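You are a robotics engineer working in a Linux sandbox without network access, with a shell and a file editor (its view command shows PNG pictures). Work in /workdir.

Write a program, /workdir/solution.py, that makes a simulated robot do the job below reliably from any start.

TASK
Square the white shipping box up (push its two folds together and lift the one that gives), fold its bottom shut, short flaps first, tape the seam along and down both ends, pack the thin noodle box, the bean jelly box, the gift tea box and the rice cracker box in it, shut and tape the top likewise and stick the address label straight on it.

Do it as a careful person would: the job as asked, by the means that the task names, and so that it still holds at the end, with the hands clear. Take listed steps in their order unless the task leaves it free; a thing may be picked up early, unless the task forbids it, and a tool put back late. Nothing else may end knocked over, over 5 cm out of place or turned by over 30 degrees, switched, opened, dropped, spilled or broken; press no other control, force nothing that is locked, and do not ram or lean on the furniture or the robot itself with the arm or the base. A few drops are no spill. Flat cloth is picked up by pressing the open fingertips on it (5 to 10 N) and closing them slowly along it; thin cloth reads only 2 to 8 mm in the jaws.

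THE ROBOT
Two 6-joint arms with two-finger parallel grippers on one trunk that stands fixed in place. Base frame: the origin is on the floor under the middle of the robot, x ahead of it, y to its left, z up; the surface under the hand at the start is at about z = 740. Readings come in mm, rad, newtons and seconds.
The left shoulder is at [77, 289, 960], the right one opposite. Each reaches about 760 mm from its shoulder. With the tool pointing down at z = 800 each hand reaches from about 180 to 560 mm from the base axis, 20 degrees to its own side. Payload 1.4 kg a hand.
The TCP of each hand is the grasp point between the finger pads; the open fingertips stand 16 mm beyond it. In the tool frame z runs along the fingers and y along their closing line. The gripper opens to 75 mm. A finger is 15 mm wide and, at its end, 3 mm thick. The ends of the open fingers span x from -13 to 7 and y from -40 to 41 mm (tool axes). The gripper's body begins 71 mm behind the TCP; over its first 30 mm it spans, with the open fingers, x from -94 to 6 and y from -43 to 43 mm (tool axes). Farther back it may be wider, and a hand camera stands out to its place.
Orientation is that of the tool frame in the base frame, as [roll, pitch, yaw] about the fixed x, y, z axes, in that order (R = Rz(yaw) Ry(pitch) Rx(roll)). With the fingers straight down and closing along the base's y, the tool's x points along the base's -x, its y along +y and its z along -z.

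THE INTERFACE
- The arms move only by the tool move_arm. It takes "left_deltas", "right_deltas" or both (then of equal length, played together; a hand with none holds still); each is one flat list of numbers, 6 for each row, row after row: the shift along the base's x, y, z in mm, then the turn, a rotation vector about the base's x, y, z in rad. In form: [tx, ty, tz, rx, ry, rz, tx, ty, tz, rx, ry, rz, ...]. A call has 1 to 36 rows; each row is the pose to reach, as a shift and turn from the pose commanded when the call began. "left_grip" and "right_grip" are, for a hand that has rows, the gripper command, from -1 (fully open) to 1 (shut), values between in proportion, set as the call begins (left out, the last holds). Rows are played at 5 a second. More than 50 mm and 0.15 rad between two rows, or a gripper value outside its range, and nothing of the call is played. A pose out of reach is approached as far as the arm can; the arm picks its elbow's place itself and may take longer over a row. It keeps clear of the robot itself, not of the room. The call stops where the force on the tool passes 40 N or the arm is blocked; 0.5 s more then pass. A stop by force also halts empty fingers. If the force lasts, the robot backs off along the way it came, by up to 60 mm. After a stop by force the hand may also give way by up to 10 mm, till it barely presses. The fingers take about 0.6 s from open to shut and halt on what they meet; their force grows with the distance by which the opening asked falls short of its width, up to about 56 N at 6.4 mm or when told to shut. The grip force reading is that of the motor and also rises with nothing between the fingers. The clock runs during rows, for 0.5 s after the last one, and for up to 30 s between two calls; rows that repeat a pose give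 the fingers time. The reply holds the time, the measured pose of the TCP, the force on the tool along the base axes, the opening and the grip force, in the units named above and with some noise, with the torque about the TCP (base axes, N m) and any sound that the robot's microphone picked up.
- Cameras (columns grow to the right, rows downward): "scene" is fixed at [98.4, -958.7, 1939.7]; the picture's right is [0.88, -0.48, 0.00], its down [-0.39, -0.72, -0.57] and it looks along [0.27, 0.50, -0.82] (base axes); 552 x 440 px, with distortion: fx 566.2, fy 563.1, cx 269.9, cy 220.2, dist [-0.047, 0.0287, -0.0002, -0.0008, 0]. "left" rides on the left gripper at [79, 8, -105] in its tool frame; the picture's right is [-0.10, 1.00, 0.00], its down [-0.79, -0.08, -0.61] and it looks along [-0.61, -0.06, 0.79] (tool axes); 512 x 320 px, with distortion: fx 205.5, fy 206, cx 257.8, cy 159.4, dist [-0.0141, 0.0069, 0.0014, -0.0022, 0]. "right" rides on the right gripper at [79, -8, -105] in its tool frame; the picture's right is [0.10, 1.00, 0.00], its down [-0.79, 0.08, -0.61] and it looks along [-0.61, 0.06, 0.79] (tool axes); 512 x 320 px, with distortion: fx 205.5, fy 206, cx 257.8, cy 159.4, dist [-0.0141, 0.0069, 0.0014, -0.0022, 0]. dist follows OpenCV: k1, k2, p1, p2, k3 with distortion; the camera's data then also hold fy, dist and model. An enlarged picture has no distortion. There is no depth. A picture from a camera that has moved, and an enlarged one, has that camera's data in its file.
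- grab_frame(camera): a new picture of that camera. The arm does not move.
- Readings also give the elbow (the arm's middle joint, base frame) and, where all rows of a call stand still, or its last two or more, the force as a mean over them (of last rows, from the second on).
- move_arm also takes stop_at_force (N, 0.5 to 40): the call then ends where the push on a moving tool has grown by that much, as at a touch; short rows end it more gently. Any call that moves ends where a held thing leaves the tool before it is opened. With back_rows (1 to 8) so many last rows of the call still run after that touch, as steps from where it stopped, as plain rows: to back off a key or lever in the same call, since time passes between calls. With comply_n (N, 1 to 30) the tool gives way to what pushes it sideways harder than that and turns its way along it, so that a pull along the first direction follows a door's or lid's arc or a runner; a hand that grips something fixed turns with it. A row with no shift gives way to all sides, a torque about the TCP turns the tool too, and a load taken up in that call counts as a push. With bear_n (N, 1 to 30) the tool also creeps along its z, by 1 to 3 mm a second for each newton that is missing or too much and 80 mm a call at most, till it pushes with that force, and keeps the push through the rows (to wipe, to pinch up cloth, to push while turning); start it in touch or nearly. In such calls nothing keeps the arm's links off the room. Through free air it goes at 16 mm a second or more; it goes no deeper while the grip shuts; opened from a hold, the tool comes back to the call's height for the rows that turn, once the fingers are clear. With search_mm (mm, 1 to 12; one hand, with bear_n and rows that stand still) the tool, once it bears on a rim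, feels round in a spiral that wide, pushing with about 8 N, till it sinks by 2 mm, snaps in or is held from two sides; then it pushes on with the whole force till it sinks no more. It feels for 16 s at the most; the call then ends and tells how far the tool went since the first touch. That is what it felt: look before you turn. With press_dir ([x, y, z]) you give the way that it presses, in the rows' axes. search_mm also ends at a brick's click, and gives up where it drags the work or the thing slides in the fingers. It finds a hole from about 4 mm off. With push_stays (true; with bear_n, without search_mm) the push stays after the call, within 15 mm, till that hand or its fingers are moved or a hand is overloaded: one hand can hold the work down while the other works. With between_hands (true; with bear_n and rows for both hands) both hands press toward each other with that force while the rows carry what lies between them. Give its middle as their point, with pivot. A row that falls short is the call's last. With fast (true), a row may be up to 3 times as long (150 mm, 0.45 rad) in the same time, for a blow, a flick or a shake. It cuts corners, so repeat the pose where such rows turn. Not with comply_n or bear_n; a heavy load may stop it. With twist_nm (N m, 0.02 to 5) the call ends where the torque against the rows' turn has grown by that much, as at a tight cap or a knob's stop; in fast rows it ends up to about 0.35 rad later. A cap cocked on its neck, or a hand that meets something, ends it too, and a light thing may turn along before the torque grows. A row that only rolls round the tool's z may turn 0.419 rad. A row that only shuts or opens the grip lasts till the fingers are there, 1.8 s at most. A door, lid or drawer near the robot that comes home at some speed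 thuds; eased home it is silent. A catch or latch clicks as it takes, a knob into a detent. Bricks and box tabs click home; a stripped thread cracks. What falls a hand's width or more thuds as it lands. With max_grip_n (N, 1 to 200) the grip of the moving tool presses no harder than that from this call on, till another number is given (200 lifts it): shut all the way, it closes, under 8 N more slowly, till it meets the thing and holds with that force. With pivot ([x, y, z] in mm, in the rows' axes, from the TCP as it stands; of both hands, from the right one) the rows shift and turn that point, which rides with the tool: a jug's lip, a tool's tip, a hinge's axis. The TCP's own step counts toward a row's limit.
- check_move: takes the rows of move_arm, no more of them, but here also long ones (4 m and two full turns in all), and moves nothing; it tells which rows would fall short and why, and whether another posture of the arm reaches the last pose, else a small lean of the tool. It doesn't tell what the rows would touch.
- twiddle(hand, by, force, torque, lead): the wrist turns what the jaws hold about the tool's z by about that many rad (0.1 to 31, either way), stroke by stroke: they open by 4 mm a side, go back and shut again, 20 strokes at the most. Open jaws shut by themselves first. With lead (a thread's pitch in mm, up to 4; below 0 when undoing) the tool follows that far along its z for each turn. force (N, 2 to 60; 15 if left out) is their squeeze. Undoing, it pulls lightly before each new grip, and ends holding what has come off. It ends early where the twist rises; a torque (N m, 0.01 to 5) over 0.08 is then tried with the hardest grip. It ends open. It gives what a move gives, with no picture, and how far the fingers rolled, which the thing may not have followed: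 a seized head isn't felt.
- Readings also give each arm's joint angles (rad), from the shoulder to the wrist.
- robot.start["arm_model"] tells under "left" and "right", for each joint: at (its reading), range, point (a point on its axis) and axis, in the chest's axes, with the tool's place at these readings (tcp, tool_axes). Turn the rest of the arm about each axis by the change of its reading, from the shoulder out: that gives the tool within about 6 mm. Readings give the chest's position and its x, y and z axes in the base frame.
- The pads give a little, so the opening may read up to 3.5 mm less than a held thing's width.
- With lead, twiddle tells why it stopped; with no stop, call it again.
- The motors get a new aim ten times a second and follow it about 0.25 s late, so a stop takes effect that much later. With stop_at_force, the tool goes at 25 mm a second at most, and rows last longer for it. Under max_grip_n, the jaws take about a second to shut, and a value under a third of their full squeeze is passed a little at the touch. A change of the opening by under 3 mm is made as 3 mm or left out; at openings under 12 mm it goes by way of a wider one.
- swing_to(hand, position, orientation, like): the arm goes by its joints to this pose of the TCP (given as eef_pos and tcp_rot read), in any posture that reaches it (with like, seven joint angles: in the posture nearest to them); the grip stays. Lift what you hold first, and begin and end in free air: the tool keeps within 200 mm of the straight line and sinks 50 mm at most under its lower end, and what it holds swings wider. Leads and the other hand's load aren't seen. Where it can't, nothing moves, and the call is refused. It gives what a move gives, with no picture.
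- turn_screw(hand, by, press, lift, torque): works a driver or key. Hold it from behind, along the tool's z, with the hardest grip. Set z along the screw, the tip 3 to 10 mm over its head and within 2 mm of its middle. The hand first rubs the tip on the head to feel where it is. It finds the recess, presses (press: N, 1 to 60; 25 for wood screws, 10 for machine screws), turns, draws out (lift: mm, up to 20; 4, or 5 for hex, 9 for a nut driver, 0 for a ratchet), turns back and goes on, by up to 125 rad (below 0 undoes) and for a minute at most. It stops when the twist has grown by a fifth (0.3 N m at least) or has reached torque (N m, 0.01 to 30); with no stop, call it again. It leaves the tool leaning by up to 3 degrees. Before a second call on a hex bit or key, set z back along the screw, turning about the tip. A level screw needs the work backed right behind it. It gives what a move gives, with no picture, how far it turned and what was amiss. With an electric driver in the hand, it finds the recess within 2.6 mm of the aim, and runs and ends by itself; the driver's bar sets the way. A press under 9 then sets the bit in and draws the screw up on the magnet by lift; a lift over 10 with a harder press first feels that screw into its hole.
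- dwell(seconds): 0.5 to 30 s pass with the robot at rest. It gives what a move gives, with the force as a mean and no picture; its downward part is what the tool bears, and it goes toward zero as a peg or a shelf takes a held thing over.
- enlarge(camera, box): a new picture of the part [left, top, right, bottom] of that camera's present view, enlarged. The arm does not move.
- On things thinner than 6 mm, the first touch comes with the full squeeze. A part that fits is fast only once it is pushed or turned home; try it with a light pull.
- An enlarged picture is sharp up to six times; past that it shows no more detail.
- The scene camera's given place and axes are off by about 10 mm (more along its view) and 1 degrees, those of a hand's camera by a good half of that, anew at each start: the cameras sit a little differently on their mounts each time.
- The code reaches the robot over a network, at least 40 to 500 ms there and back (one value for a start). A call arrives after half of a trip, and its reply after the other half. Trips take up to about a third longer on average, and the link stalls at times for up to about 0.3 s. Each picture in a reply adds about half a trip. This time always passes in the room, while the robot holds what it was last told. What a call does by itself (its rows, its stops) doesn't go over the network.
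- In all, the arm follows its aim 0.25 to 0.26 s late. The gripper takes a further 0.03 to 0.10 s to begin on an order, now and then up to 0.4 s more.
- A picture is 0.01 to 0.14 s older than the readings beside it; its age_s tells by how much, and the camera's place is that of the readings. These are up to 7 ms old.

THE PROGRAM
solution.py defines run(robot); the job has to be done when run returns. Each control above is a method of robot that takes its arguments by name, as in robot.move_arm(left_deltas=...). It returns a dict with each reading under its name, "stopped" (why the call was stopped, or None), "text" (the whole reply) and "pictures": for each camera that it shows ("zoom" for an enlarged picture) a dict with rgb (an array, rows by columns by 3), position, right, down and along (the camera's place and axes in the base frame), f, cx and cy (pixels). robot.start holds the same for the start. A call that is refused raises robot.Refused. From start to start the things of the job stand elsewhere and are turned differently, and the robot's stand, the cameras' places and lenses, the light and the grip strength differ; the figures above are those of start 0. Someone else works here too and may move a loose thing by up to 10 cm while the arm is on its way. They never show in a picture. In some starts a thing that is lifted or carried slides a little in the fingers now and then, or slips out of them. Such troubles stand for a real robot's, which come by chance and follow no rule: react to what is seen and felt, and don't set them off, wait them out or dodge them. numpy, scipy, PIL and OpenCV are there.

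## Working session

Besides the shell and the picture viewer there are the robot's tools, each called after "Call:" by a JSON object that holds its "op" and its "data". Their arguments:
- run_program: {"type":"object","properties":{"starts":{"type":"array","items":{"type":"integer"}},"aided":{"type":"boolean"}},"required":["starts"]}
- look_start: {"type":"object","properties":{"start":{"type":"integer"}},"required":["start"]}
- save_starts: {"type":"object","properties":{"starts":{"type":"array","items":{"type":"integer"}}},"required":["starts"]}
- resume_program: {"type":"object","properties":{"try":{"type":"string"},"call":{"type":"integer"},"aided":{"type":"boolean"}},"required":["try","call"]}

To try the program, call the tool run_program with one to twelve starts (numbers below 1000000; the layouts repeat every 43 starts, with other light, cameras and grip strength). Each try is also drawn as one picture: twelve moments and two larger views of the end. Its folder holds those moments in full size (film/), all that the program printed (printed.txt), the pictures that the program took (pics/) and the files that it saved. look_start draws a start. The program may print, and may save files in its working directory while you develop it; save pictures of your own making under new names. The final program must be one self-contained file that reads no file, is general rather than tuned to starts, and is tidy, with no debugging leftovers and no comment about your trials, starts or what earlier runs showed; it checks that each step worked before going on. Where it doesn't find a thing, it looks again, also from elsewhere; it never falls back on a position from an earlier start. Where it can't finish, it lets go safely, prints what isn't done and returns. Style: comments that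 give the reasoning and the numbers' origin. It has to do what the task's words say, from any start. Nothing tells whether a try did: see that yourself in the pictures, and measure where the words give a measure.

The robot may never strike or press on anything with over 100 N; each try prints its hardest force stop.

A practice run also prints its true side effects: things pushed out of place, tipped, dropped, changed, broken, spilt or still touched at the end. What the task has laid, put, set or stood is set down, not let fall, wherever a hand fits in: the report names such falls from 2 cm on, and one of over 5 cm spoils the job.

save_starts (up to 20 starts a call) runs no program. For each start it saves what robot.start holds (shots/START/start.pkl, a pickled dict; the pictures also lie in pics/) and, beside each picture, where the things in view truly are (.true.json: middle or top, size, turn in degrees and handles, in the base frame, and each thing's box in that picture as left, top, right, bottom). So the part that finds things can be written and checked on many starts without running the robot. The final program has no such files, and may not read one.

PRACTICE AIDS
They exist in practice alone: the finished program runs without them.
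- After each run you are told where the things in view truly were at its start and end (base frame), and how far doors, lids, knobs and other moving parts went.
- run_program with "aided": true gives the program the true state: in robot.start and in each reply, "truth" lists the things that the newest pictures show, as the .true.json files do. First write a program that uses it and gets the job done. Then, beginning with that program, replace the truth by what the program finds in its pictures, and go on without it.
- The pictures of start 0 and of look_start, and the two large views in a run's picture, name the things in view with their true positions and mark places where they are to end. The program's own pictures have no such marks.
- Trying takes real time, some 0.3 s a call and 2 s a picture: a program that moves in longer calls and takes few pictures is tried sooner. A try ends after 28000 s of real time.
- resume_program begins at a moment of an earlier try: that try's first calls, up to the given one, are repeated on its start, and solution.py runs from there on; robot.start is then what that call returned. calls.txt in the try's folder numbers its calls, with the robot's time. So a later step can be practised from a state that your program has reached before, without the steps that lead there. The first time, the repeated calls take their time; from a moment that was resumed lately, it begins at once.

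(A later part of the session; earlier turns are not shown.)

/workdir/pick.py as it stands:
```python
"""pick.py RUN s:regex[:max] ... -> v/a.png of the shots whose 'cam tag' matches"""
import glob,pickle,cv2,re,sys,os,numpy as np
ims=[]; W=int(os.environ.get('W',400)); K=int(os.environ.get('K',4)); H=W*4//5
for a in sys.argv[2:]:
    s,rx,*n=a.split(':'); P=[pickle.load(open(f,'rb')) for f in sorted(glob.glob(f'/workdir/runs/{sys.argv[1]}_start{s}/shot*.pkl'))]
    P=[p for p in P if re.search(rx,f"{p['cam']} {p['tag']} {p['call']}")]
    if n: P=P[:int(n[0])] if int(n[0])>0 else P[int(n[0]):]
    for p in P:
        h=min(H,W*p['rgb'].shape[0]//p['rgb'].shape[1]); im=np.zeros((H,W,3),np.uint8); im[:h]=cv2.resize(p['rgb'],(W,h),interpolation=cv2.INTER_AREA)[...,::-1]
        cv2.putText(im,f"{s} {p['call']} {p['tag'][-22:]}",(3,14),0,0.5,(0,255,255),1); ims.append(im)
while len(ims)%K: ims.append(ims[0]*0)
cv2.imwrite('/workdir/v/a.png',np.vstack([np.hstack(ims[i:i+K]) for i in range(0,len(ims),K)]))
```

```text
truly, at the start (base frame, mm): white shipping box middle [455.0, -108.0, 742.0], turned -108.0 degrees; thin noodle box middle [574.0, 308.0, 754.0], turned 16.0 degrees; white shipping box inside top [413.0, -94.0, 828.0], turned -108.0 degrees; bean jelly box middle [437.0, 125.0, 755.0], turned 88.0 degrees; gift tea box middle [327.0, 128.0, 760.0], turned 124.0 degrees; rice cracker box middle [332.0, 266.0, 760.0], turned -62.0 degrees; address label middle [585.0, 133.0, 815.0], turned -81.0 degrees; white shipping box left bottom flap middle [381.0, -47.0, 749.0], turned to 0.0 degrees (shut 90.0, open 0.0); white shipping box front bottom flap middle [366.0, -79.0, 742.0], turned to 0.0 degrees (shut 90.0, open 0.0); white shipping box back bottom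 flap middle [313.0, -241.0, 752.0], turned to 0.0 degrees (shut 90.0, open 0.0); white shipping box left wall middle [466.0, -75.0, 749.0], turned to 2.0 degrees (shut 90.0, open 0.0); white shipping box right bottom flap middle [306.0, -275.0, 745.0], turned to -0.0 degrees (shut 90.0, open 0.0); white shipping box back wall middle [403.0, -270.0, 752.0], turned to 178.0 degrees (shut 90.0, open 0.0); label feeder middle [611.0, 137.0, 777.0], turned -81.0 degrees; white shipping box right wall middle [392.0, -303.0, 745.0], turned to 2.0 degrees (shut 90.0, open 0.0); white shipping box left top flap middle [552.0, -103.0, 749.0], turned to 0.0 degrees (shut 90.0, open 0.0)
truly, at the end (base frame, mm): white shipping box middle [388.0, -321.0, 792.0], turned 176.0 degrees; address label middle [396.0, -190.0, 845.0], turned -94.0 degrees; blue tape gun middle [531.0, -512.0, 769.0], turned -6.0 degrees; white shipping box front top flap middle [391.0, -278.0, 843.0], turned to 90.1 degrees (shut 90.0, open 0.0); white shipping box right top flap middle [315.0, -229.0, 839.0], turned to 89.9 degrees (shut 90.0, open 0.0); white shipping box left top flap middle [472.0, -240.0, 839.0], turned to 89.9 degrees (shut 90.0, open 0.0); white shipping box front bottom flap middle [391.0, -278.0, 742.0], turned to 90.0 degrees (shut 90.0, open 0.0); white shipping box right wall middle [272.0, -226.0, 792.0], turned to 89.5 degrees (shut 90.0, open 0.0); white shipping box back top flap middle [396.0, -191.0, 843.0], turned to 90.1 degrees (shut 90.0, open 0.0)
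truly, parts that move: white shipping box left bottom flap turns from 90 (shut) to 0 (open) degrees: 0 at the start, 0 to 95.1 on the way, 89.7 at the end; white shipping box front bottom flap turns from 90 (shut) to 0 (open) degrees: 0 at the start, -0.1 to 90.3 on the way, 90 at the end; white shipping box back bottom flap turns from 90 (shut) to 0 (open) degrees: 0 at the start, -0.1 to 90.3 on the way, 90 at the end; white shipping box left wall turns from 90 (shut) to 0 (open) degrees: 2 at the start, 2 to 135 on the way, 89.5 at the end; white shipping box right bottom flap turns from 90 (shut) to 0 (open) degrees: -0 at the start, -0 to 106.9 on the way, 89.7 at the end; white shipping box back wall turns from 90 (shut) to 0 (open) degrees: 178 at the start, 45 to 178 on the way, 90.5 at the end; white shipping box right wall turns from 90 (shut) to 0 (open) degrees: 2 at the start, 2 to 135 on the way, 89.5 at the end; white shipping box left top flap turns from 90 (shut) to 0 (open) degrees: 0 at the start, 0 to 104 on the way, 89.9 at the end

start 23: the program ran to its end; ended at 302 s after 162 calls; force stops 4, the hardest at 40 N; side effects: none; picture: runs/081_start23/film.png
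truly, at the start (base frame, mm): white shipping box middle [390.0, -215.0, 742.0], turned -90.0 degrees; thin noodle box middle [496.0, 188.0, 754.0], turned 54.0 degrees; white shipping box inside top [345.0, -215.0, 828.0], turned -90.0 degrees; bean jelly box middle [314.0, 222.0, 755.0], turned -149.0 degrees; gift tea box middle [320.0, 48.0, 760.0], turned -2.0 degrees; rice cracker box middle [315.0, 130.0, 760.0], turned 1.0 degrees; address label middle [525.0, 0.0, 815.0], turned -90.0 degrees; white shipping box left bottom flap middle [300.0, -180.0, 749.0], turned to 0.0 degrees (shut 90.0, open 0.0); white shipping box left wall middle [390.0, -180.0, 749.0], turned to 2.0 degrees (shut 90.0, open 0.0); white shipping box front bottom flap middle [296.0, -215.0, 742.0], turned to 0.0 degrees (shut 90.0, open 0.0); white shipping box left top flap middle [480.0, -180.0, 749.0], turned to 0.0 degrees (shut 90.0, open 0.0); white shipping box front top flap middle [484.0, -215.0, 742.0], turned to 0.0 degrees (shut 90.0, open 0.0); white shipping box back bottom flap middle [296.0, -385.0, 752.0], turned to 0.0 degrees (shut 90.0, open 0.0); white shipping box back wall middle [390.0, -385.0, 752.0], turned to 178.0 degrees (shut 90.0, open 0.0); white shipping box right bottom flap middle [300.0, -420.0, 745.0], turned to -0.0 degrees (shut 90.0, open 0.0); white shipping box right wall middle [390.0, -420.0, 745.0], turned to 2.0 degrees (shut 90.0, open 0.0)
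truly, at the end (base frame, mm): white shipping box middle [394.0, -233.0, 742.0], turned -92.0 degrees; thin noodle box middle [496.0, 188.0, 754.0], turned 54.0 degrees; white shipping box inside top [349.0, -231.0, 828.0], turned -92.0 degrees; bean jelly box middle [314.0, 222.0, 755.0], turned -149.0 degrees; gift tea box middle [320.0, 48.0, 760.0], turned -2.0 degrees; rice cracker box middle [315.0, 130.0, 760.0], turned 1.0 degrees; address label middle [525.0, 0.0, 815.0], turned -90.0 degrees; blue tape gun middle [279.0, -699.0, 769.0], turned 4.0 degrees; white shipping box right wall middle [385.0, -438.0, 745.0], turned to 2.0 degrees (shut 90.0, open 0.0); white shipping box right bottom flap middle [295.0, -434.0, 745.0], turned to -0.0 degrees (shut 90.0, open 0.0); white shipping box back wall middle [387.0, -403.0, 752.0], turned to 178.0 degrees (shut 90.0, open 0.0); white shipping box back bottom flap middle [293.0, -399.0, 752.0], turned to 0.0 degrees (shut 90.0, open 0.0); white shipping box back top flap middle [480.0, -407.0, 752.0], turned to 0.0 degrees (shut 90.0, open 0.0)
truly, parts that move: white shipping box left bottom flap turns from 90 (shut) to 0 (open) degrees: 0 at the start, 0 to 0 on the way, 0 at the end; white shipping box left wall turns from 90 (shut) to 0 (open) degrees: 2 at the start, 2 to 2 on the way, 2 at the end; white shipping box front bottom flap turns from 90 (shut) to 0 (open) degrees: 0 at the start, 0 to 0 on the way, 0 at the end; white shipping box left top flap turns from 90 (shut) to 0 (open) degrees: 0 at the start, 0 to 0 on the way, 0 at the end; white shipping box front top flap turns from 90 (shut) to 0 (open) degrees: 0 at the start, 0 to 0 on the way, 0 at the end; white shipping box back bottom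 flap turns from 90 (shut) to 0 (open) degrees: 0 at the start, 0 to 0 on the way, 0 at the end; white shipping box back wall turns from 90 (shut) to 0 (open) degrees: 178 at the start, 178 to 178 on the way, 178 at the end; white shipping box right bottom flap turns from 90 (shut) to 0 (open) degrees: -0 at the start, -0 to -0 on the way, -0 at the end
Trouble with squaring the box: stopped in row 8 (left hand): the force on the tool passed its limit at 40 N (the readings are from after the stop); the commanded pose is now the measured one
Trouble with squaring the box: stopped in row 8 (left hand): the force on the tool passed its limit at 40 N (the readings are from after the stop); the commanded pose is now the measured one
Trouble with squaring the box: stopped in row 8 (left hand): the force on the tool passed its limit at 40 N (the readings are from after the stop); the commanded pose is now the measured one
Trouble with squaring the box: stopped in row 8 (left hand): the force on the tool passed its limit at 40 N (the readings are from after the stop); the commanded pose is now the measured one

start 24: the program ran to its end; ended at 1607 s after 722 calls; force stops 0; side effects: none; picture: runs/081_start24/film.png
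truly, at the start (base frame, mm): white shipping box middle [407.0, -221.0, 742.0], turned -83.0 degrees; thin noodle box middle [564.0, 145.0, 754.0], turned -97.0 degrees; white shipping box inside top [362.0, -227.0, 828.0], turned -83.0 degrees; bean jelly box middle [335.0, -33.0, 755.0], turned -3.0 degrees; gift tea box middle [302.0, 74.0, 760.0], turned 16.0 degrees; rice cracker box middle [421.0, 221.0, 760.0], turned -29.0 degrees; address label middle [564.0, -46.0, 815.0], turned -72.0 degrees; white shipping box left bottom flap middle [313.0, -198.0, 749.0], turned to 0.0 degrees (shut 90.0, open 0.0); white shipping box front bottom flap middle [313.0, -233.0, 742.0], turned to 0.0 degrees (shut 90.0, open 0.0); white shipping box left wall middle [402.0, -186.0, 749.0], turned to 2.0 degrees (shut 90.0, open 0.0); white shipping box back bottom flap middle [335.0, -402.0, 752.0], turned to 0.0 degrees (shut 90.0, open 0.0); white shipping box back wall middle [428.0, -390.0, 752.0], turned to 178.0 degrees (shut 90.0, open 0.0); white shipping box left top flap middle [491.0, -175.0, 749.0], turned to 0.0 degrees (shut 90.0, open 0.0); white shipping box front top flap middle [500.0, -209.0, 742.0], turned to 0.0 degrees (shut 90.0, open 0.0); white shipping box right bottom flap middle [343.0, -436.0, 745.0], turned to -0.0 degrees (shut 90.0, open 0.0); white shipping box back top flap middle [521.0, -378.0, 752.0], turned to 0.0 degrees (shut 90.0, open 0.0)
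truly, at the end (base frame, mm): white shipping box middle [409.0, -359.0, 792.0], turned 176.0 degrees; address label middle [420.0, -234.0, 845.0], turned -94.0 degrees; blue tape gun middle [406.0, -610.0, 769.0], turned 10.0 degrees; white shipping box front top flap middle [412.0, -316.0, 843.0], turned to 90.1 degrees (shut 90.0, open 0.0); white shipping box right top flap middle [336.0, -267.0, 839.0], turned to 89.9 degrees (shut 90.0, open 0.0); white shipping box left top flap middle [493.0, -279.0, 839.0], turned to 89.9 degrees (shut 90.0, open 0.0); white shipping box right wall middle [293.0, -264.0, 792.0], turned to 89.6 degrees (shut 90.0, open 0.0); white shipping box front bottom flap middle [412.0, -316.0, 742.0], turned to 90.0 degrees (shut 90.0, open 0.0); white shipping box back top flap middle [418.0, -229.0, 843.0], turned to 90.1 degrees (shut 90.0, open 0.0); white shipping box left wall middle [536.0, -281.0, 792.0], turned to 89.6 degrees (shut 90.0, open 0.0)
truly, parts that move: white shipping box left bottom flap turns from 90 (shut) to 0 (open) degrees: 0 at the start, 0 to 96.7 on the way, 89.7 at the end; white shipping box front bottom flap turns from 90 (shut) to 0 (open) degrees: 0 at the start, -0.3 to 90.3 on the way, 90 at the end; white shipping box left wall turns from 90 (shut) to 0 (open) degrees: 2 at the start, 2 to 135 on the way, 89.6 at the end; white shipping box back bottom flap turns from 90 (shut) to 0 (open) degrees: 0 at the start, 0 to 90.3 on the way, 90 at the end; white shipping box back wall turns from 90 (shut) to 0 (open) degrees: 178 at the start, 45 to 178 on the way, 90.4 at the end; white shipping box left top flap turns from 90 (shut) to 0 (open) degrees: 0 at the start, 0 to 104.2 on the way, 89.9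 at the end; white shipping box front top flap turns from 90 (shut) to 0 (open) degrees: 0 at the start, -1.5 to 90.3 on the way, 90.1 at the end; white shipping box right bottom flap turns from 90 (shut) to 0 (open) degrees: -0 at the start, -0 to 106 on the way, 89.7 at the end

start 25: the program ran to its end; ended at 1745 s after 751 calls; force stops 0; side effects: none; picture: runs/081_start25/film.png
truly, at the start (base frame, mm): white shipping box middle [320.0, -81.0, 742.0], turned -98.0 degrees; thin noodle box middle [488.0, 352.0, 754.0], turned -53.0 degrees; white shipping box inside top [276.0, -75.0, 828.0], turned -98.0 degrees; bean jelly box middle [316.0, 107.0, 755.0], turned -164.0 degrees; gift tea box middle [302.0, 198.0, 760.0], turned 1.0 degrees; rice cracker box middle [297.0, 326.0, 760.0], turned -79.0 degrees; address label middle [466.0, 151.0, 815.0], turned -79.0 degrees; white shipping box left wall middle [325.0, -46.0, 749.0], turned to 2.0 degrees (shut 90.0, open 0.0); white shipping box left top flap middle [414.0, -60.0, 749.0], turned to 0.0 degrees (shut 90.0, open 0.0); white shipping box left bottom flap middle [236.0, -33.0, 749.0], turned to 0.0 degrees (shut 90.0, open 0.0); white shipping box front top flap middle [413.0, -95.0, 742.0], turned to 0.0 degrees (shut 90.0, open 0.0); white shipping box front bottom flap middle [227.0, -67.0, 742.0], turned to 0.0 degrees (shut 90.0, open 0.0); white shipping box back wall middle [295.0, -249.0, 752.0], turned to 178.0 degrees (shut 90.0, open 0.0); white shipping box back top flap middle [388.0, -263.0, 752.0], turned to 0.0 degrees (shut 90.0, open 0.0); white shipping box back bottom flap middle [202.0, -235.0, 752.0], turned to 0.0 degrees (shut 90.0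, open 0.0); label feeder middle [491.0, 156.0, 777.0], turned -79.0 degrees
truly, at the end (base frame, mm): white shipping box middle [389.0, -326.0, 792.0], turned 175.0 degrees; address label middle [401.0, -193.0, 845.0], turned -95.0 degrees; blue tape gun middle [359.0, -543.0, 769.0], turned -5.0 degrees; white shipping box front top flap middle [393.0, -283.0, 843.0], turned to 90.1 degrees (shut 90.0, open 0.0); white shipping box right top flap middle [319.0, -232.0, 839.0], turned to 89.9 degrees (shut 90.0, open 0.0); white shipping box left top flap middle [475.0, -246.0, 839.0], turned to 89.9 degrees (shut 90.0, open 0.0); label feeder middle [491.0, 156.0, 777.0], turned -79.0 degrees; white shipping box front bottom flap middle [393.0, -283.0, 742.0], turned to 90.0 degrees (shut 90.0, open 0.0); white shipping box right wall middle [276.0, -229.0, 792.0], turned to 89.9 degrees (shut 90.0, open 0.0); white shipping box back top flap middle [401.0, -196.0, 843.0], turned to 90.1 degrees (shut 90.0, open 0.0); white shipping box left wall middle [518.0, -250.0, 792.0], turned to 89.9 degrees (shut 90.0, open 0.0)
truly, parts that move: white shipping box left wall turns from 90 (shut) to 0 (open) degrees: 2 at the start, 2 to 135 on the way, 89.9 at the end; white shipping box left top flap turns from 90 (shut) to 0 (open) degrees: 0 at the start, 0 to 104.1 on the way, 89.9 at the end; white shipping box left bottom flap turns from 90 (shut) to 0 (open) degrees: 0 at the start, 0 to 103.6 on the way, 89.7 at the end; white shipping box front top flap turns from 90 (shut) to 0 (open) degrees: 0 at the start, -1 to 90.3 on the way, 90.1 at the end; white shipping box front bottom flap turns from 90 (shut) to 0 (open) degrees: 0 at the start, -0.3 to 90.3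 on the way, 90 at the end; white shipping box back wall turns from 90 (shut) to 0 (open) degrees: 178 at the start, 45 to 178 on the way, 90.1 at the end; white shipping box back top flap turns from 90 (shut) to 0 (open) degrees: 0 at the start, -1.4 to 90.3 on the way, 90.1 at the end; white shipping box back bottom flap turns from 90 (shut) to 0 (open) degrees: 0 at the start, -0.3 to 90.3 on the way, 90 at the end

start 26: the program ran to its end; ended at 1165 s after 640 calls; force stops 0; side effects: none; picture: runs/081_start26/film.png
truly, at the start (base frame, mm): white shipping box middle [349.0, -147.0, 742.0], turned -3.0 degrees; thin noodle box middle [465.0, 255.0, 754.0], turned 27.0 degrees; white shipping box inside top [347.0, -192.0, 828.0], turned -3.0 degrees; bean jelly box middle [357.0, 22.0, 755.0], turned -2.0 degrees; gift tea box middle [393.0, 117.0, 760.0], turned -81.0 degrees; rice cracker box middle [284.0, 122.0, 760.0], turned -1.0 degrees; address label middle [506.0, 58.0, 815.0], turned -87.0 degrees; white shipping box left wall middle [314.0, -145.0, 749.0], turned to 2.0 degrees (shut 90.0, open 0.0); white shipping box left bottom flap middle [310.0, -235.0, 749.0], turned to 0.0 degrees (shut 90.0, open 0.0); white shipping box front bottom flap middle [345.0, -241.0, 742.0], turned to 0.0 degrees (shut 90.0, open 0.0); white shipping box left top flap middle [319.0, -56.0, 749.0], turned to 0.0 degrees (shut 90.0, open 0.0); white shipping box front top flap middle [354.0, -53.0, 742.0], turned to 0.0 degrees (shut 90.0, open 0.0); white shipping box back wall middle [519.0, -155.0, 752.0], turned to 178.0 degrees (shut 90.0, open 0.0); white shipping box back bottom flap middle [515.0, -249.0, 752.0], turned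 to 0.0 degrees (shut 90.0, open 0.0); white shipping box back top flap middle [524.0, -61.0, 752.0], turned to 0.0 degrees (shut 90.0, open 0.0); label feeder middle [532.0, 59.0, 777.0], turned -87.0 degrees
truly, at the end (base frame, mm): white shipping box middle [349.0, -147.0, 742.0], turned -3.0 degrees; thin noodle box middle [465.0, 255.0, 754.0], turned 27.0 degrees; white shipping box inside top [347.0, -192.0, 828.0], turned -3.0 degrees; bean jelly box middle [357.0, 22.0, 755.0], turned -2.0 degrees; gift tea box middle [393.0, 117.0, 760.0], turned -81.0 degrees; rice cracker box middle [284.0, 122.0, 760.0], turned -1.0 degrees; address label middle [506.0, 58.0, 815.0], turned -87.0 degrees; blue tape gun middle [543.0, -611.0, 769.0], turned -4.0 degrees; white shipping box front bottom flap middle [345.0, -241.0, 742.0], turned to 0.0 degrees (shut 90.0, open 0.0); white shipping box left bottom flap middle [310.0, -235.0, 749.0], turned to 0.0 degrees (shut 90.0, open 0.0); white shipping box back bottom flap middle [515.0, -249.0, 752.0], turned to 0.0 degrees (shut 90.0, open 0.0)
truly, parts that move: white shipping box left wall turns from 90 (shut) to 0 (open) degrees: 2 at the start, 2 to 2 on the way, 2 at the end; white shipping box left bottom flap turns from 90 (shut) to 0 (open) degrees: 0 at the start, 0 to 0 on the way, 0 at the end; white shipping box front bottom flap turns from 90 (shut) to 0 (open) degrees: 0 at the start, 0 to 0 on the way, 0 at the end; white shipping box left top flap turns from 90 (shut) to 0 (open) degrees: 0 at the start, 0 to 0 on the way, 0 at the end; white shipping box front top flap turns from 90 (shut) to 0 (open) degrees: 0 at the start, 0 to 0 on the way, 0 at the end; white shipping box back wall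 turns from 90 (shut) to 0 (open) degrees: 178 at the start, 178 to 178 on the way, 178 at the end; white shipping box back bottom flap turns from 90 (shut) to 0 (open) degrees: 0 at the start, 0 to 0 on the way, 0 at the end; white shipping box back top flap turns from 90 (shut) to 0 (open) degrees: 0 at the start, 0 to 0 on the way, 0 at the end
Trouble with finding the things: the flat carton is not to be seen
Trouble with finding the things: the flat carton is not to be seen
Trouble with finding the things: the flat carton is not to be seen
Trouble with finding the things: the flat carton is not to be seen

start 27: the program ran to its end; ended at 1427 s after 758 calls; force stops 0; side effects: none; picture: runs/081_start27/film.png
truly, at the start (base frame, mm): white shipping box middle [446.0, -229.0, 742.0], turned -84.0 degrees; thin noodle box middle [533.0, 174.0, 754.0], turned -180.0 degrees; white shipping box inside top [402.0, -234.0, 828.0], turned -84.0 degrees; bean jelly box middle [495.0, -1.0, 755.0], turned 79.0 degrees; gift tea box middle [352.0, -48.0, 760.0], turned -18.0 degrees; rice cracker box middle [384.0, 136.0, 760.0], turned 26.0 degrees; address label middle [592.0, -13.0, 815.0], turned -80.0 degrees; white shipping box left bottom flap middle [353.0, -204.0, 749.0], turned to 0.0 degrees (shut 90.0, open 0.0); white shipping box front bottom flap middle [353.0, -239.0, 742.0], turned to 0.0 degrees (shut 90.0, open 0.0); white shipping box left wall middle [442.0, -194.0, 749.0], turned to 2.0 degrees (shut 90.0, open 0.0); white shipping box back bottom flap middle [371.0, -408.0, 752.0], turned to 0.0 degrees (shut 90.0, open 0.0); white shipping box left top flap middle [532.0, -184.0, 749.0], turned to 0.0 degrees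 (shut 90.0, open 0.0); white shipping box back wall middle [464.0, -398.0, 752.0], turned to 178.0 degrees (shut 90.0, open 0.0); white shipping box front top flap middle [539.0, -219.0, 742.0], turned to 0.0 degrees (shut 90.0, open 0.0); white shipping box right bottom flap middle [379.0, -443.0, 745.0], turned to -0.0 degrees (shut 90.0, open 0.0); white shipping box right wall middle [468.0, -433.0, 745.0], turned to 2.0 degrees (shut 90.0, open 0.0)
truly, at the end (base frame, mm): white shipping box middle [415.0, -360.0, 792.0], turned 177.0 degrees; address label middle [424.0, -233.0, 845.0], turned -92.0 degrees; white shipping box front top flap middle [417.0, -317.0, 843.0], turned to 90.1 degrees (shut 90.0, open 0.0); blue tape gun middle [465.0, -716.0, 769.0], turned -7.0 degrees; white shipping box right top flap middle [341.0, -269.0, 839.0], turned to 89.8 degrees (shut 90.0, open 0.0); white shipping box left top flap middle [498.0, -277.0, 839.0], turned to 89.8 degrees (shut 90.0, open 0.0); white shipping box right wall middle [297.0, -267.0, 792.0], turned to 89.7 degrees (shut 90.0, open 0.0); white shipping box back top flap middle [421.0, -229.0, 843.0], turned to 90.1 degrees (shut 90.0, open 0.0); white shipping box front bottom flap middle [417.0, -317.0, 742.0], turned to 90.0 degrees (shut 90.0, open 0.0); white shipping box left wall middle [541.0, -279.0, 792.0], turned to 89.7 degrees (shut 90.0, open 0.0)
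truly, parts that move: white shipping box left bottom flap turns from 90 (shut) to 0 (open) degrees: 0 at the start, 0 to 94.3 on the way, 89.7 at the end; white shipping box front bottom flap turns from 90 (shut) to 0 (open) degrees: 0 at the start, -0.3 to 90.3 on the way, 90 at the end; white shipping box left wall turns from 90 (shut) to 0 (open) degrees: 2 at the start, 2 to 135 on the way, 89.7 at the end; white shipping box back bottom flap turns from 90 (shut) to 0 (open) degrees: 0 at the start, 0 to 90.3 on the way, 90 at the end; white shipping box left top flap turns from 90 (shut) to 0 (open) degrees: 0 at the start, 0 to 103.8 on the way, 89.8 at the end; white shipping box back wall turns from 90 (shut) to 0 (open) degrees: 178 at the start, 45 to 178 on the way, 90.3 at the end; white shipping box front top flap turns from 90 (shut) to 0 (open) degrees: 0 at the start, -0.2 to 90.3 on the way, 90.1 at the end; white shipping box right bottom flap turns from 90 (shut) to 0 (open) degrees: -0 at the start, -0 to 106.1 on the way, 89.7 at the end

start 28: the program ran to its end; ended at 1576 s after 878 calls; force stops 0; side effects: none; picture: runs/081_start28/film.png
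truly, at the start (base frame, mm): white shipping box middle [390.0, -115.0, 742.0], turned -90.0 degrees; thin noodle box middle [516.0, 310.0, 754.0], turned -70.0 degrees; white shipping box inside top [345.0, -115.0, 828.0], turned -90.0 degrees; bean jelly box middle [433.0, 125.0, 755.0], turned -82.0 degrees; gift tea box middle [327.0, 159.0, 760.0], turned -170.0 degrees; rice cracker box middle [310.0, 273.0, 760.0], turned 141.0 degrees; address label middle [525.0, 100.0, 815.0], turned -90.0 degrees; white shipping box left bottom flap middle [300.0, -80.0, 749.0], turned to 0.0 degrees (shut 90.0, open 0.0); white shipping box front bottom flap middle [296.0, -115.0, 742.0], turned to 0.0 degrees (shut 90.0, open 0.0); white shipping box left wall middle [390.0, -80.0, 749.0], turned to 2.0 degrees (shut 90.0, open 0.0); white shipping box left top flap middle [480.0, -80.0, 749.0], turned to 0.0 degrees (shut 90.0, open 0.0); white shipping box back bottom flap middle [296.0, -285.0, 752.0], turned to 0.0 degrees (shut 90.0, open 0.0); white shipping box front top flap middle [484.0, -115.0, 742.0], turned to 0.0 degrees (shut 90.0, open 0.0); white shipping box back wall middle [390.0, -285.0, 752.0], turned to 178.0 degrees (shut 90.0, open 0.0); label feeder middle [551.0, 100.0, 777.0], turned -90.0 degrees; white shipping box back top flap middle [484.0, -285.0, 752.0], turned to 0.0 degrees (shut 90.0, open 0.0)
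truly, at the end (base frame, mm): white shipping box middle [410.0, -323.0, 792.0], turned 176.0 degrees; address label middle [416.0, -184.0, 845.0], turned -94.0 degrees; blue tape gun middle [425.0, -548.0, 769.0], turned 10.0 degrees; white shipping box front top flap middle [412.0, -279.0, 843.0], turned to 90.1 degrees (shut 90.0, open 0.0); white shipping box right top flap middle [336.0, -231.0, 839.0], turned to 89.9 degrees (shut 90.0, open 0.0); white shipping box left top flap middle [493.0, -241.0, 839.0], turned to 89.9 degrees (shut 90.0, open 0.0); white shipping box front bottom flap middle [412.0, -279.0, 742.0], turned to 90.0 degrees (shut 90.0, open 0.0); white shipping box right wall middle [293.0, -228.0, 792.0], turned to 89.7 degrees (shut 90.0, open 0.0); white shipping box back top flap middle [417.0, -192.0, 843.0], turned to 90.1 degrees (shut 90.0, open 0.0); white shipping box left wall middle [536.0, -243.0, 792.0], turned to 89.7 degrees (shut 90.0, open 0.0)
truly, parts that move: white shipping box left bottom flap turns from 90 (shut) to 0 (open) degrees: 0 at the start, 0 to 96.4 on the way, 89.7 at the end; white shipping box front bottom flap turns from 90 (shut) to 0 (open) degrees: 0 at the start, -0.2 to 90.3 on the way, 90 at the end; white shipping box left wall turns from 90 (shut) to 0 (open) degrees: 2 at the start, 2 to 135 on the way, 89.7 at the end; white shipping box left top flap turns from 90 (shut) to 0 (open) degrees: 0 at the start, 0 to 103.8 on the way, 89.9 at the end; white shipping box back bottom flap turns from 90 (shut) to 0 (open) degrees: 0 at the start, 0 to 90.3 on the way, 90 at the end; white shipping box front top flap turns from 90 (shut) to 0 (open) degrees: 0 at the start, -0.6 to 90.3 on the way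, 90.1 at the end; white shipping box back wall turns from 90 (shut) to 0 (open) degrees: 178 at the start, 45 to 178 on the way, 90.3 at the end; white shipping box back top flap turns from 90 (shut) to 0 (open) degrees: 0 at the start, -2.8 to 90.3 on the way, 90.1 at the end

start 29: the program ran to its end; ended at 1455 s after 801 calls; force stops 0; side effects: none; picture: runs/081_start29/film.png
truly, at the start (base frame, mm): white shipping box middle [331.0, -180.0, 742.0], turned -79.0 degrees; thin noodle box middle [453.0, 251.0, 754.0], turned -153.0 degrees; white shipping box inside top [287.0, -189.0, 828.0], turned -79.0 degrees; bean jelly box middle [442.0, 10.0, 755.0], turned -176.0 degrees; gift tea box middle [441.0, 101.0, 760.0], turned 28.0 degrees; rice cracker box middle [296.0, 210.0, 760.0], turned -162.0 degrees; address label middle [560.0, 65.0, 815.0], turned -88.0 degrees; white shipping box left wall middle [324.0, -146.0, 749.0], turned to 2.0 degrees (shut 90.0, open 0.0); white shipping box left bottom flap middle [236.0, -163.0, 749.0], turned to 0.0 degrees (shut 90.0, open 0.0); white shipping box front bottom flap middle [239.0, -198.0, 742.0], turned to 0.0 degrees (shut 90.0, open 0.0); white shipping box left top flap middle [413.0, -129.0, 749.0], turned to 0.0 degrees (shut 90.0, open 0.0); white shipping box front top flap middle [423.0, -163.0, 742.0], turned to 0.0 degrees (shut 90.0, open 0.0); white shipping box back wall middle [363.0, -347.0, 752.0], turned to 178.0 degrees (shut 90.0, open 0.0); white shipping box back bottom flap middle [270.0, -365.0, 752.0], turned to 0.0 degrees (shut 90.0, open 0.0); label feeder middle [586.0, 66.0, 777.0], turned -88.0 degrees; white shipping box back top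 flap middle [455.0, -330.0, 752.0], turned to 0.0 degrees (shut 90.0, open 0.0)
truly, at the end (base frame, mm): white shipping box middle [401.0, -319.0, 792.0], turned 174.0 degrees; address label middle [411.0, -192.0, 845.0], turned -96.0 degrees; blue tape gun middle [412.0, -556.0, 769.0], turned -7.0 degrees; white shipping box front top flap middle [405.0, -276.0, 843.0], turned to 90.1 degrees (shut 90.0, open 0.0); white shipping box right top flap middle [332.0, -224.0, 839.0], turned to 89.9 degrees (shut 90.0, open 0.0); white shipping box left top flap middle [488.0, -241.0, 839.0], turned to 89.9 degrees (shut 90.0, open 0.0); white shipping box front bottom flap middle [405.0, -276.0, 742.0], turned to 90.0 degrees (shut 90.0, open 0.0); white shipping box right wall middle [289.0, -219.0, 792.0], turned to 89.8 degrees (shut 90.0, open 0.0); white shipping box back top flap middle [414.0, -189.0, 843.0], turned to 90.1 degrees (shut 90.0, open 0.0); white shipping box left wall middle [531.0, -246.0, 792.0], turned to 89.8 degrees (shut 90.0, open 0.0)
truly, parts that move: white shipping box left wall turns from 90 (shut) to 0 (open) degrees: 2 at the start, 2 to 135 on the way, 89.8 at the end; white shipping box left bottom flap turns from 90 (shut) to 0 (open) degrees: 0 at the start, 0 to 97.8 on the way, 89.7 at the end; white shipping box front bottom flap turns from 90 (shut) to 0 (open) degrees: 0 at the start, 0 to 90.3 on the way, 90 at the end; white shipping box left top flap turns from 90 (shut) to 0 (open) degrees: 0 at the start, 0 to 104 on the way, 89.9 at the end; white shipping box front top flap turns from 90 (shut) to 0 (open) degrees: 0 at the start, -0.9 to 90.3 on the way, 90.1 at the end; white shipping box back wall turns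 from 90 (shut) to 0 (open) degrees: 178 at the start, 45 to 178 on the way, 90.2 at the end; white shipping box back bottom flap turns from 90 (shut) to 0 (open) degrees: 0 at the start, 0 to 90.3 on the way, 90 at the end; white shipping box back top flap turns from 90 (shut) to 0 (open) degrees: 0 at the start, -3.9 to 90.3 on the way, 90.1 at the end

start 30: the program ran to its end; ended at 1562 s after 865 calls; force stops 3, the hardest at 64 N; side effects: none; picture: runs/081_start30/film.png
truly, at the start (base frame, mm): white shipping box middle [419.0, -234.0, 742.0], turned -72.0 degrees; thin noodle box middle [712.0, 140.0, 754.0], turned -147.0 degrees; white shipping box inside top [377.0, -248.0, 828.0], turned -72.0 degrees; bean jelly box middle [491.0, -43.0, 755.0], turned 10.0 degrees; gift tea box middle [528.0, 63.0, 760.0], turned -2.0 degrees; rice cracker box middle [405.0, 92.0, 760.0], turned 128.0 degrees; address label middle [675.0, -4.0, 815.0], turned -118.0 degrees; white shipping box left bottom flap middle [323.0, -229.0, 749.0], turned to 0.0 degrees (shut 90.0, open 0.0); white shipping box front bottom flap middle [330.0, -263.0, 742.0], turned to 0.0 degrees (shut 90.0, open 0.0); white shipping box left wall middle [408.0, -200.0, 749.0], turned to 2.0 degrees (shut 90.0, open 0.0); white shipping box left top flap middle [494.0, -172.0, 749.0], turned to 0.0 degrees (shut 90.0, open 0.0); white shipping box back bottom flap middle [384.0, -425.0, 752.0], turned to 0.0 degrees (shut 90.0, open 0.0); white shipping box front top flap middle [508.0, -204.0, 742.0], turned to 0.0 degrees (shut 90.0, open 0.0); white shipping box back wall middle [473.0, -395.0, 752.0], turned to 178.0 degrees (shut 90.0, open 0.0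); white shipping box back top flap middle [562.0, -366.0, 752.0], turned to 0.0 degrees (shut 90.0, open 0.0)
truly, at the end (base frame, mm): white shipping box middle [332.0, -264.0, 792.0], turned 89.0 degrees; thin noodle box middle [712.0, 140.0, 754.0], turned -147.0 degrees; gift tea box middle [386.0, -265.0, 767.0], turned -91.0 degrees; rice cracker box middle [451.0, -262.0, 797.0], turned -91.0 degrees; address label middle [675.0, -4.0, 815.0], turned -118.0 degrees; white shipping box left top flap middle [416.0, -387.0, 882.0], turned to -0.0 degrees (shut 90.0, open 0.0); blue tape gun middle [313.0, -731.0, 769.0], turned 6.0 degrees; white shipping box left wall middle [416.0, -387.0, 792.0], turned to 89.6 degrees (shut 90.0, open 0.0); white shipping box front top flap middle [332.0, -264.0, 886.0], turned to 0.6 degrees (shut 90.0, open 0.0); white shipping box back top flap middle [506.0, -266.0, 886.0], turned to -1.5 degrees (shut 90.0, open 0.0); white shipping box left bottom flap middle [417.0, -344.0, 746.0], turned to 89.9 degrees (shut 90.0, open 0.0); white shipping box back wall middle [505.0, -266.0, 792.0], turned to 90.4 degrees (shut 90.0, open 0.0)
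truly, parts that move: white shipping box left bottom flap turns from 90 (shut) to 0 (open) degrees: 0 at the start, 0 to 104.9 on the way, 89.9 at the end; white shipping box front bottom flap turns from 90 (shut) to 0 (open) degrees: 0 at the start, -0.3 to 90.3 on the way, 90.2 at the end; white shipping box left wall turns from 90 (shut) to 0 (open) degrees: 2 at the start, 2 to 135 on the way, 89.6 at the end; white shipping box left top flap turns from 90 (shut) to 0 (open) degrees: 0 at the start, 0 to 0 on the way, -0 at the end; white shipping box back bottom flap turns from 90 (shut) to 0 (open) degrees: 0 at the start, 0 to 90.3 on the way, 90.2 at the end; white shipping box front top flap turns from 90 (shut) to 0 (open) degrees: 0 at the start, -1.1 to 1.2 on the way, 0.6 at the end; white shipping box back wall turns from 90 (shut) to 0 (open) degrees: 178 at the start, 45 to 178 on the way, 90.4 at the end; white shipping box back top flap turns from 90 (shut) to 0 (open) degrees: 0 at the start, -3 to 2.3 on the way, -1.5 at the end
Trouble with packing: stopped in row 3 (left hand): the held thing left the tool; the commanded pose is now the measured one
Trouble with packing: stopped in row 11 (left hand): the force on the tool passed its limit at 64 N (the readings are from after the stop); the commanded pose is now the measured one
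Trouble with packing: stopped in row 11 (left hand): the force on the tool passed its limit at 49 N (the readings are from after the stop); the commanded pose is now the measured one
Trouble with packing: stopped in row 11 (left hand): the force on the tool passed its limit at 63 N (the readings are from after the stop); the commanded pose is now the measured one
```

```bash
cd /workdir && rm -rf src_081 && cp -r src src_081
grep -a -A12 "== 2" runs/081_start23/log.txt | grep -av "ang " | sed -e 's/array//g; s/np.float64//g; s/  */ /g' | cut -c1-260; grep -a -B5 -m1 "passed its limit" runs/081_start23/moves.txt | sed 's/  */ /g' | cut -c1-200; W=400 K=4 python3 pick.py 081 '23:scene.*failed:1' '26:scene.*failed:1' '30:scene.*failed:2'
```

```text
== 2 squaring the box
[76 155s] find the flat carton (([ 402.3, -201.8, -88.2, 0. ]), 199, 202, 138)
[76 155s] flat [ 402.3 -201.8 -88.2] [ 400. -235. -90.]
[77 155s] two 1 175
[83 172s] find the flat carton (([ 406.6, -227.9, -91.1, 0. ]), 183, 187, 127)
[83 172s] flat [ 406.6 -227.9 -91.1] [ 400. -235. -90.]
[94 188s] crease 750.43 6 0.15
FAILED Trouble('stopped in row 8 (left hand): the force on the tool passed its limit at 40 N (the readings are from after the stop); the commanded pose is now the measured one') attempt:353 square:377 crack_open:343 move:360 play:291 break_off:304
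[95 190s] end
[107 208s] find the flat carton (([ 406.6, -227. , -91.1, 0. ]), 184, 187, 128)
90 184.2 crack_open:337 r tip=[ 399.4 -527.8 751.4] d=[-1.7 -1.1 -2.2] F=[ 0.9 -1.7 -0.8] g=0.0 
91 185.1 crack_open:337 r tip=[ 399.7 -528.1 751.3] d=[-1.6 -1.1 -1.5] F=[ 1. -0.6 0.8] g=0.0 
92 186.1 crack_open:337 r tip=[ 399.7 -528.1 751.3] d=[-1.5 -1.1 -0.8] F=[ 0.7 -1.8 0.2] g=0.0 
93 187.0 crack_open:337 r tip=[ 399.7 -528.1 751.3] d=[-1.3 -1.3 -0.2] F=[ 0.7 -1.2 -0.5] g=0.0 
94 188.0 crack_open:337 r tip=[ 399. -527.5 750.3] d=[-1.5 -0.9 -0.1] F=[ 1. -1.2 -0.4] g=0.0 
95 190.5 crack_open:343 l tip=[408.5 -97.5 744.1] d=[ 8.2 19.4 18.7] F=[ 0.3 -0.6 -0.7] g=0.0 stopped in row 8 (left hand): the force on the tool passed its limit at 40 N (the readings are from after Traceback (most recent call last):
  File "/workdir/pick.py", line 12, in <module>
    cv2.imwrite('/workdir/v/a.png',np.vstack([np.hstack(ims[i:i+K]) for i in range(0,len(ims),K)]))
                                   ~~~~~~~~~^^^^^^^^^^^^^^^^^^^^^^^^^^^^^^^^^^^^^^^^^^^^^^^^^^^^^^
    return _nx.concatenate(arrs, 0, dtype=dtype, casting=casting)
           ~~~~~~~~~~~~~~~^^^^^^^^^^^^^^^^^^^^^^^^^^^^^^^^^^^^^^^
ValueError: need at least one array to concatenate
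```

View /workdir/v/a.png

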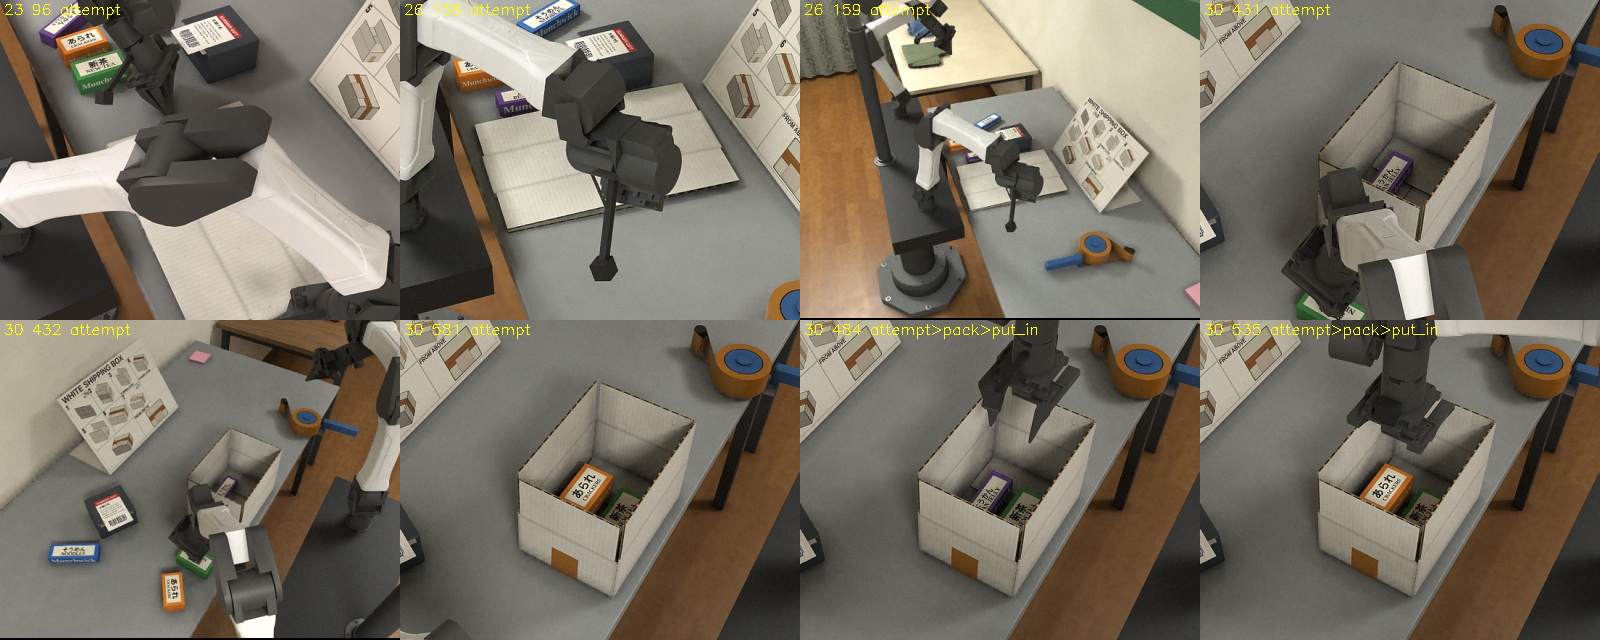

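```bash
cd /workdir; W=400 K=4 python3 pick.py 081 '23:^scene attempt [0-9]:1' '26:^scene attempt [0-9]:2' '30:^scene attempt [0-9]:3' '30:scene.*bring|scene.*put_in:-2'; for s in 23 20 28 24 22; do echo "-- $s"; grep -a "crack_open:34[0-9]\|crack_open:33[0-4]" runs/081_start$s/moves.txt | head -3 | sed 's/  */ /g' | cut -c1-130; done
```

```text
-- 23
87 180.8 crack_open:333 l tip=[405.1 -90. 740.2] d=[ 2.8 -3.7 14.8] F=[-7.3 7.2 9.1] g=0.0 r tip=[ 403.1 -532. 741.9] d=[ 1.9 -2.2
95 190.5 crack_open:343 l tip=[408.5 -97.5 744.1] d=[ 8.2 19.4 18.7] F=[ 0.3 -0.6 -0.7] g=0.0 stopped in row 8 (left hand): the fo
111 217.5 crack_open:333 l tip=[405.8 -89. 741.2] d=[ 3.1 -3.5 15. ] F=[-4.1 5.4 6.5] g=0.0 r tip=[ 402.8 -530.3 741.8] d=[ 1.5 -1
-- 20
93 188.0 crack_open:333 l tip=[ 402.1 -101.7 739.8] d=[ 1.5 -2.4 11. ] F=[-1.6 2.1 4.1] g=0.0 r tip=[ 399. -541.4 741.8] d=[ 0.6 -
97 193.1 crack_open:343 l tip=[ 404.8 -121.2 739.2] d=[ 5.4 9.5 11.5] F=[-4.7 7.8 4.5] g=0.0 
98 194.4 crack_open:345 l tip=[ 406. -122. 740.9] d=[ 7.5 13. 2.9] F=[3.7 1.4 1.1] g=0.0 r tip=[ 394.4 -529.1 752.5] d=[ 0.8 -21.4
-- 28
108 196.0 crack_open:333 l tip=[399.5 -90.8 740. ] d=[ 2.4 -2.8 10.7] F=[0.6 0.6 3.8] g=0.0 r tip=[ 402.5 -530.6 741.3] d=[ 0.2 -1
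117 204.8 crack_open:343 l tip=[ 401.6 -107.1 739.9] d=[ 4.8 12.1 11.1] F=[-6.6 7.9 5.9] g=0.0 
118 206.0 crack_open:345 l tip=[ 405.3 -112.1 741. ] d=[ 8.7 11.4 2.6] F=[2.9 1.1 2.1] g=0.0 r tip=[ 400.4 -517.6 754.1] d=[ 3. -2
-- 24
86 194.4 crack_open:333 l tip=[ 420.4 -128.2 739.1] d=[ 1.9 -4. 12.4] F=[-1.8 3.3 4.5] g=0.0 r tip=[ 426.6 -567.4 741.5] d=[ 0.9 -
95 206.1 crack_open:343 l tip=[ 427.3 -147. 739.2] d=[ 8.7 8.3 13.4] F=[-1.2 7.1 4.8] g=0.0 
96 207.6 crack_open:345 l tip=[ 425.8 -150. 739.5] d=[10.5 11. 0.6] F=[-1.1 2.7 2.6] g=0.0 r tip=[ 427.8 -561.2 748.5] d=[ 5. -26.
-- 22
91 192.6 crack_open:333 l tip=[407.4 -92.3 741. ] d=[ 4.3 -1.7 11.8] F=[ 2. -1. 3.3] g=0.0 r tip=[ 402.6 -531.7 742.2] d=[-0.4 0.5
94 197.0 crack_open:343 l tip=[ 409. -112.1 740.7] d=[ 6.6 10.3 12.2] F=[-8.1 11.3 6.4] g=0.0 
95 198.3 crack_open:345 l tip=[ 409.9 -112.5 742.2] d=[ 6.8 14.9 2.9] F=[1.7 3.5 3.1] g=0.0 r tip=[ 400.2 -519.7 753.8] d=[ 1.8 -1
```

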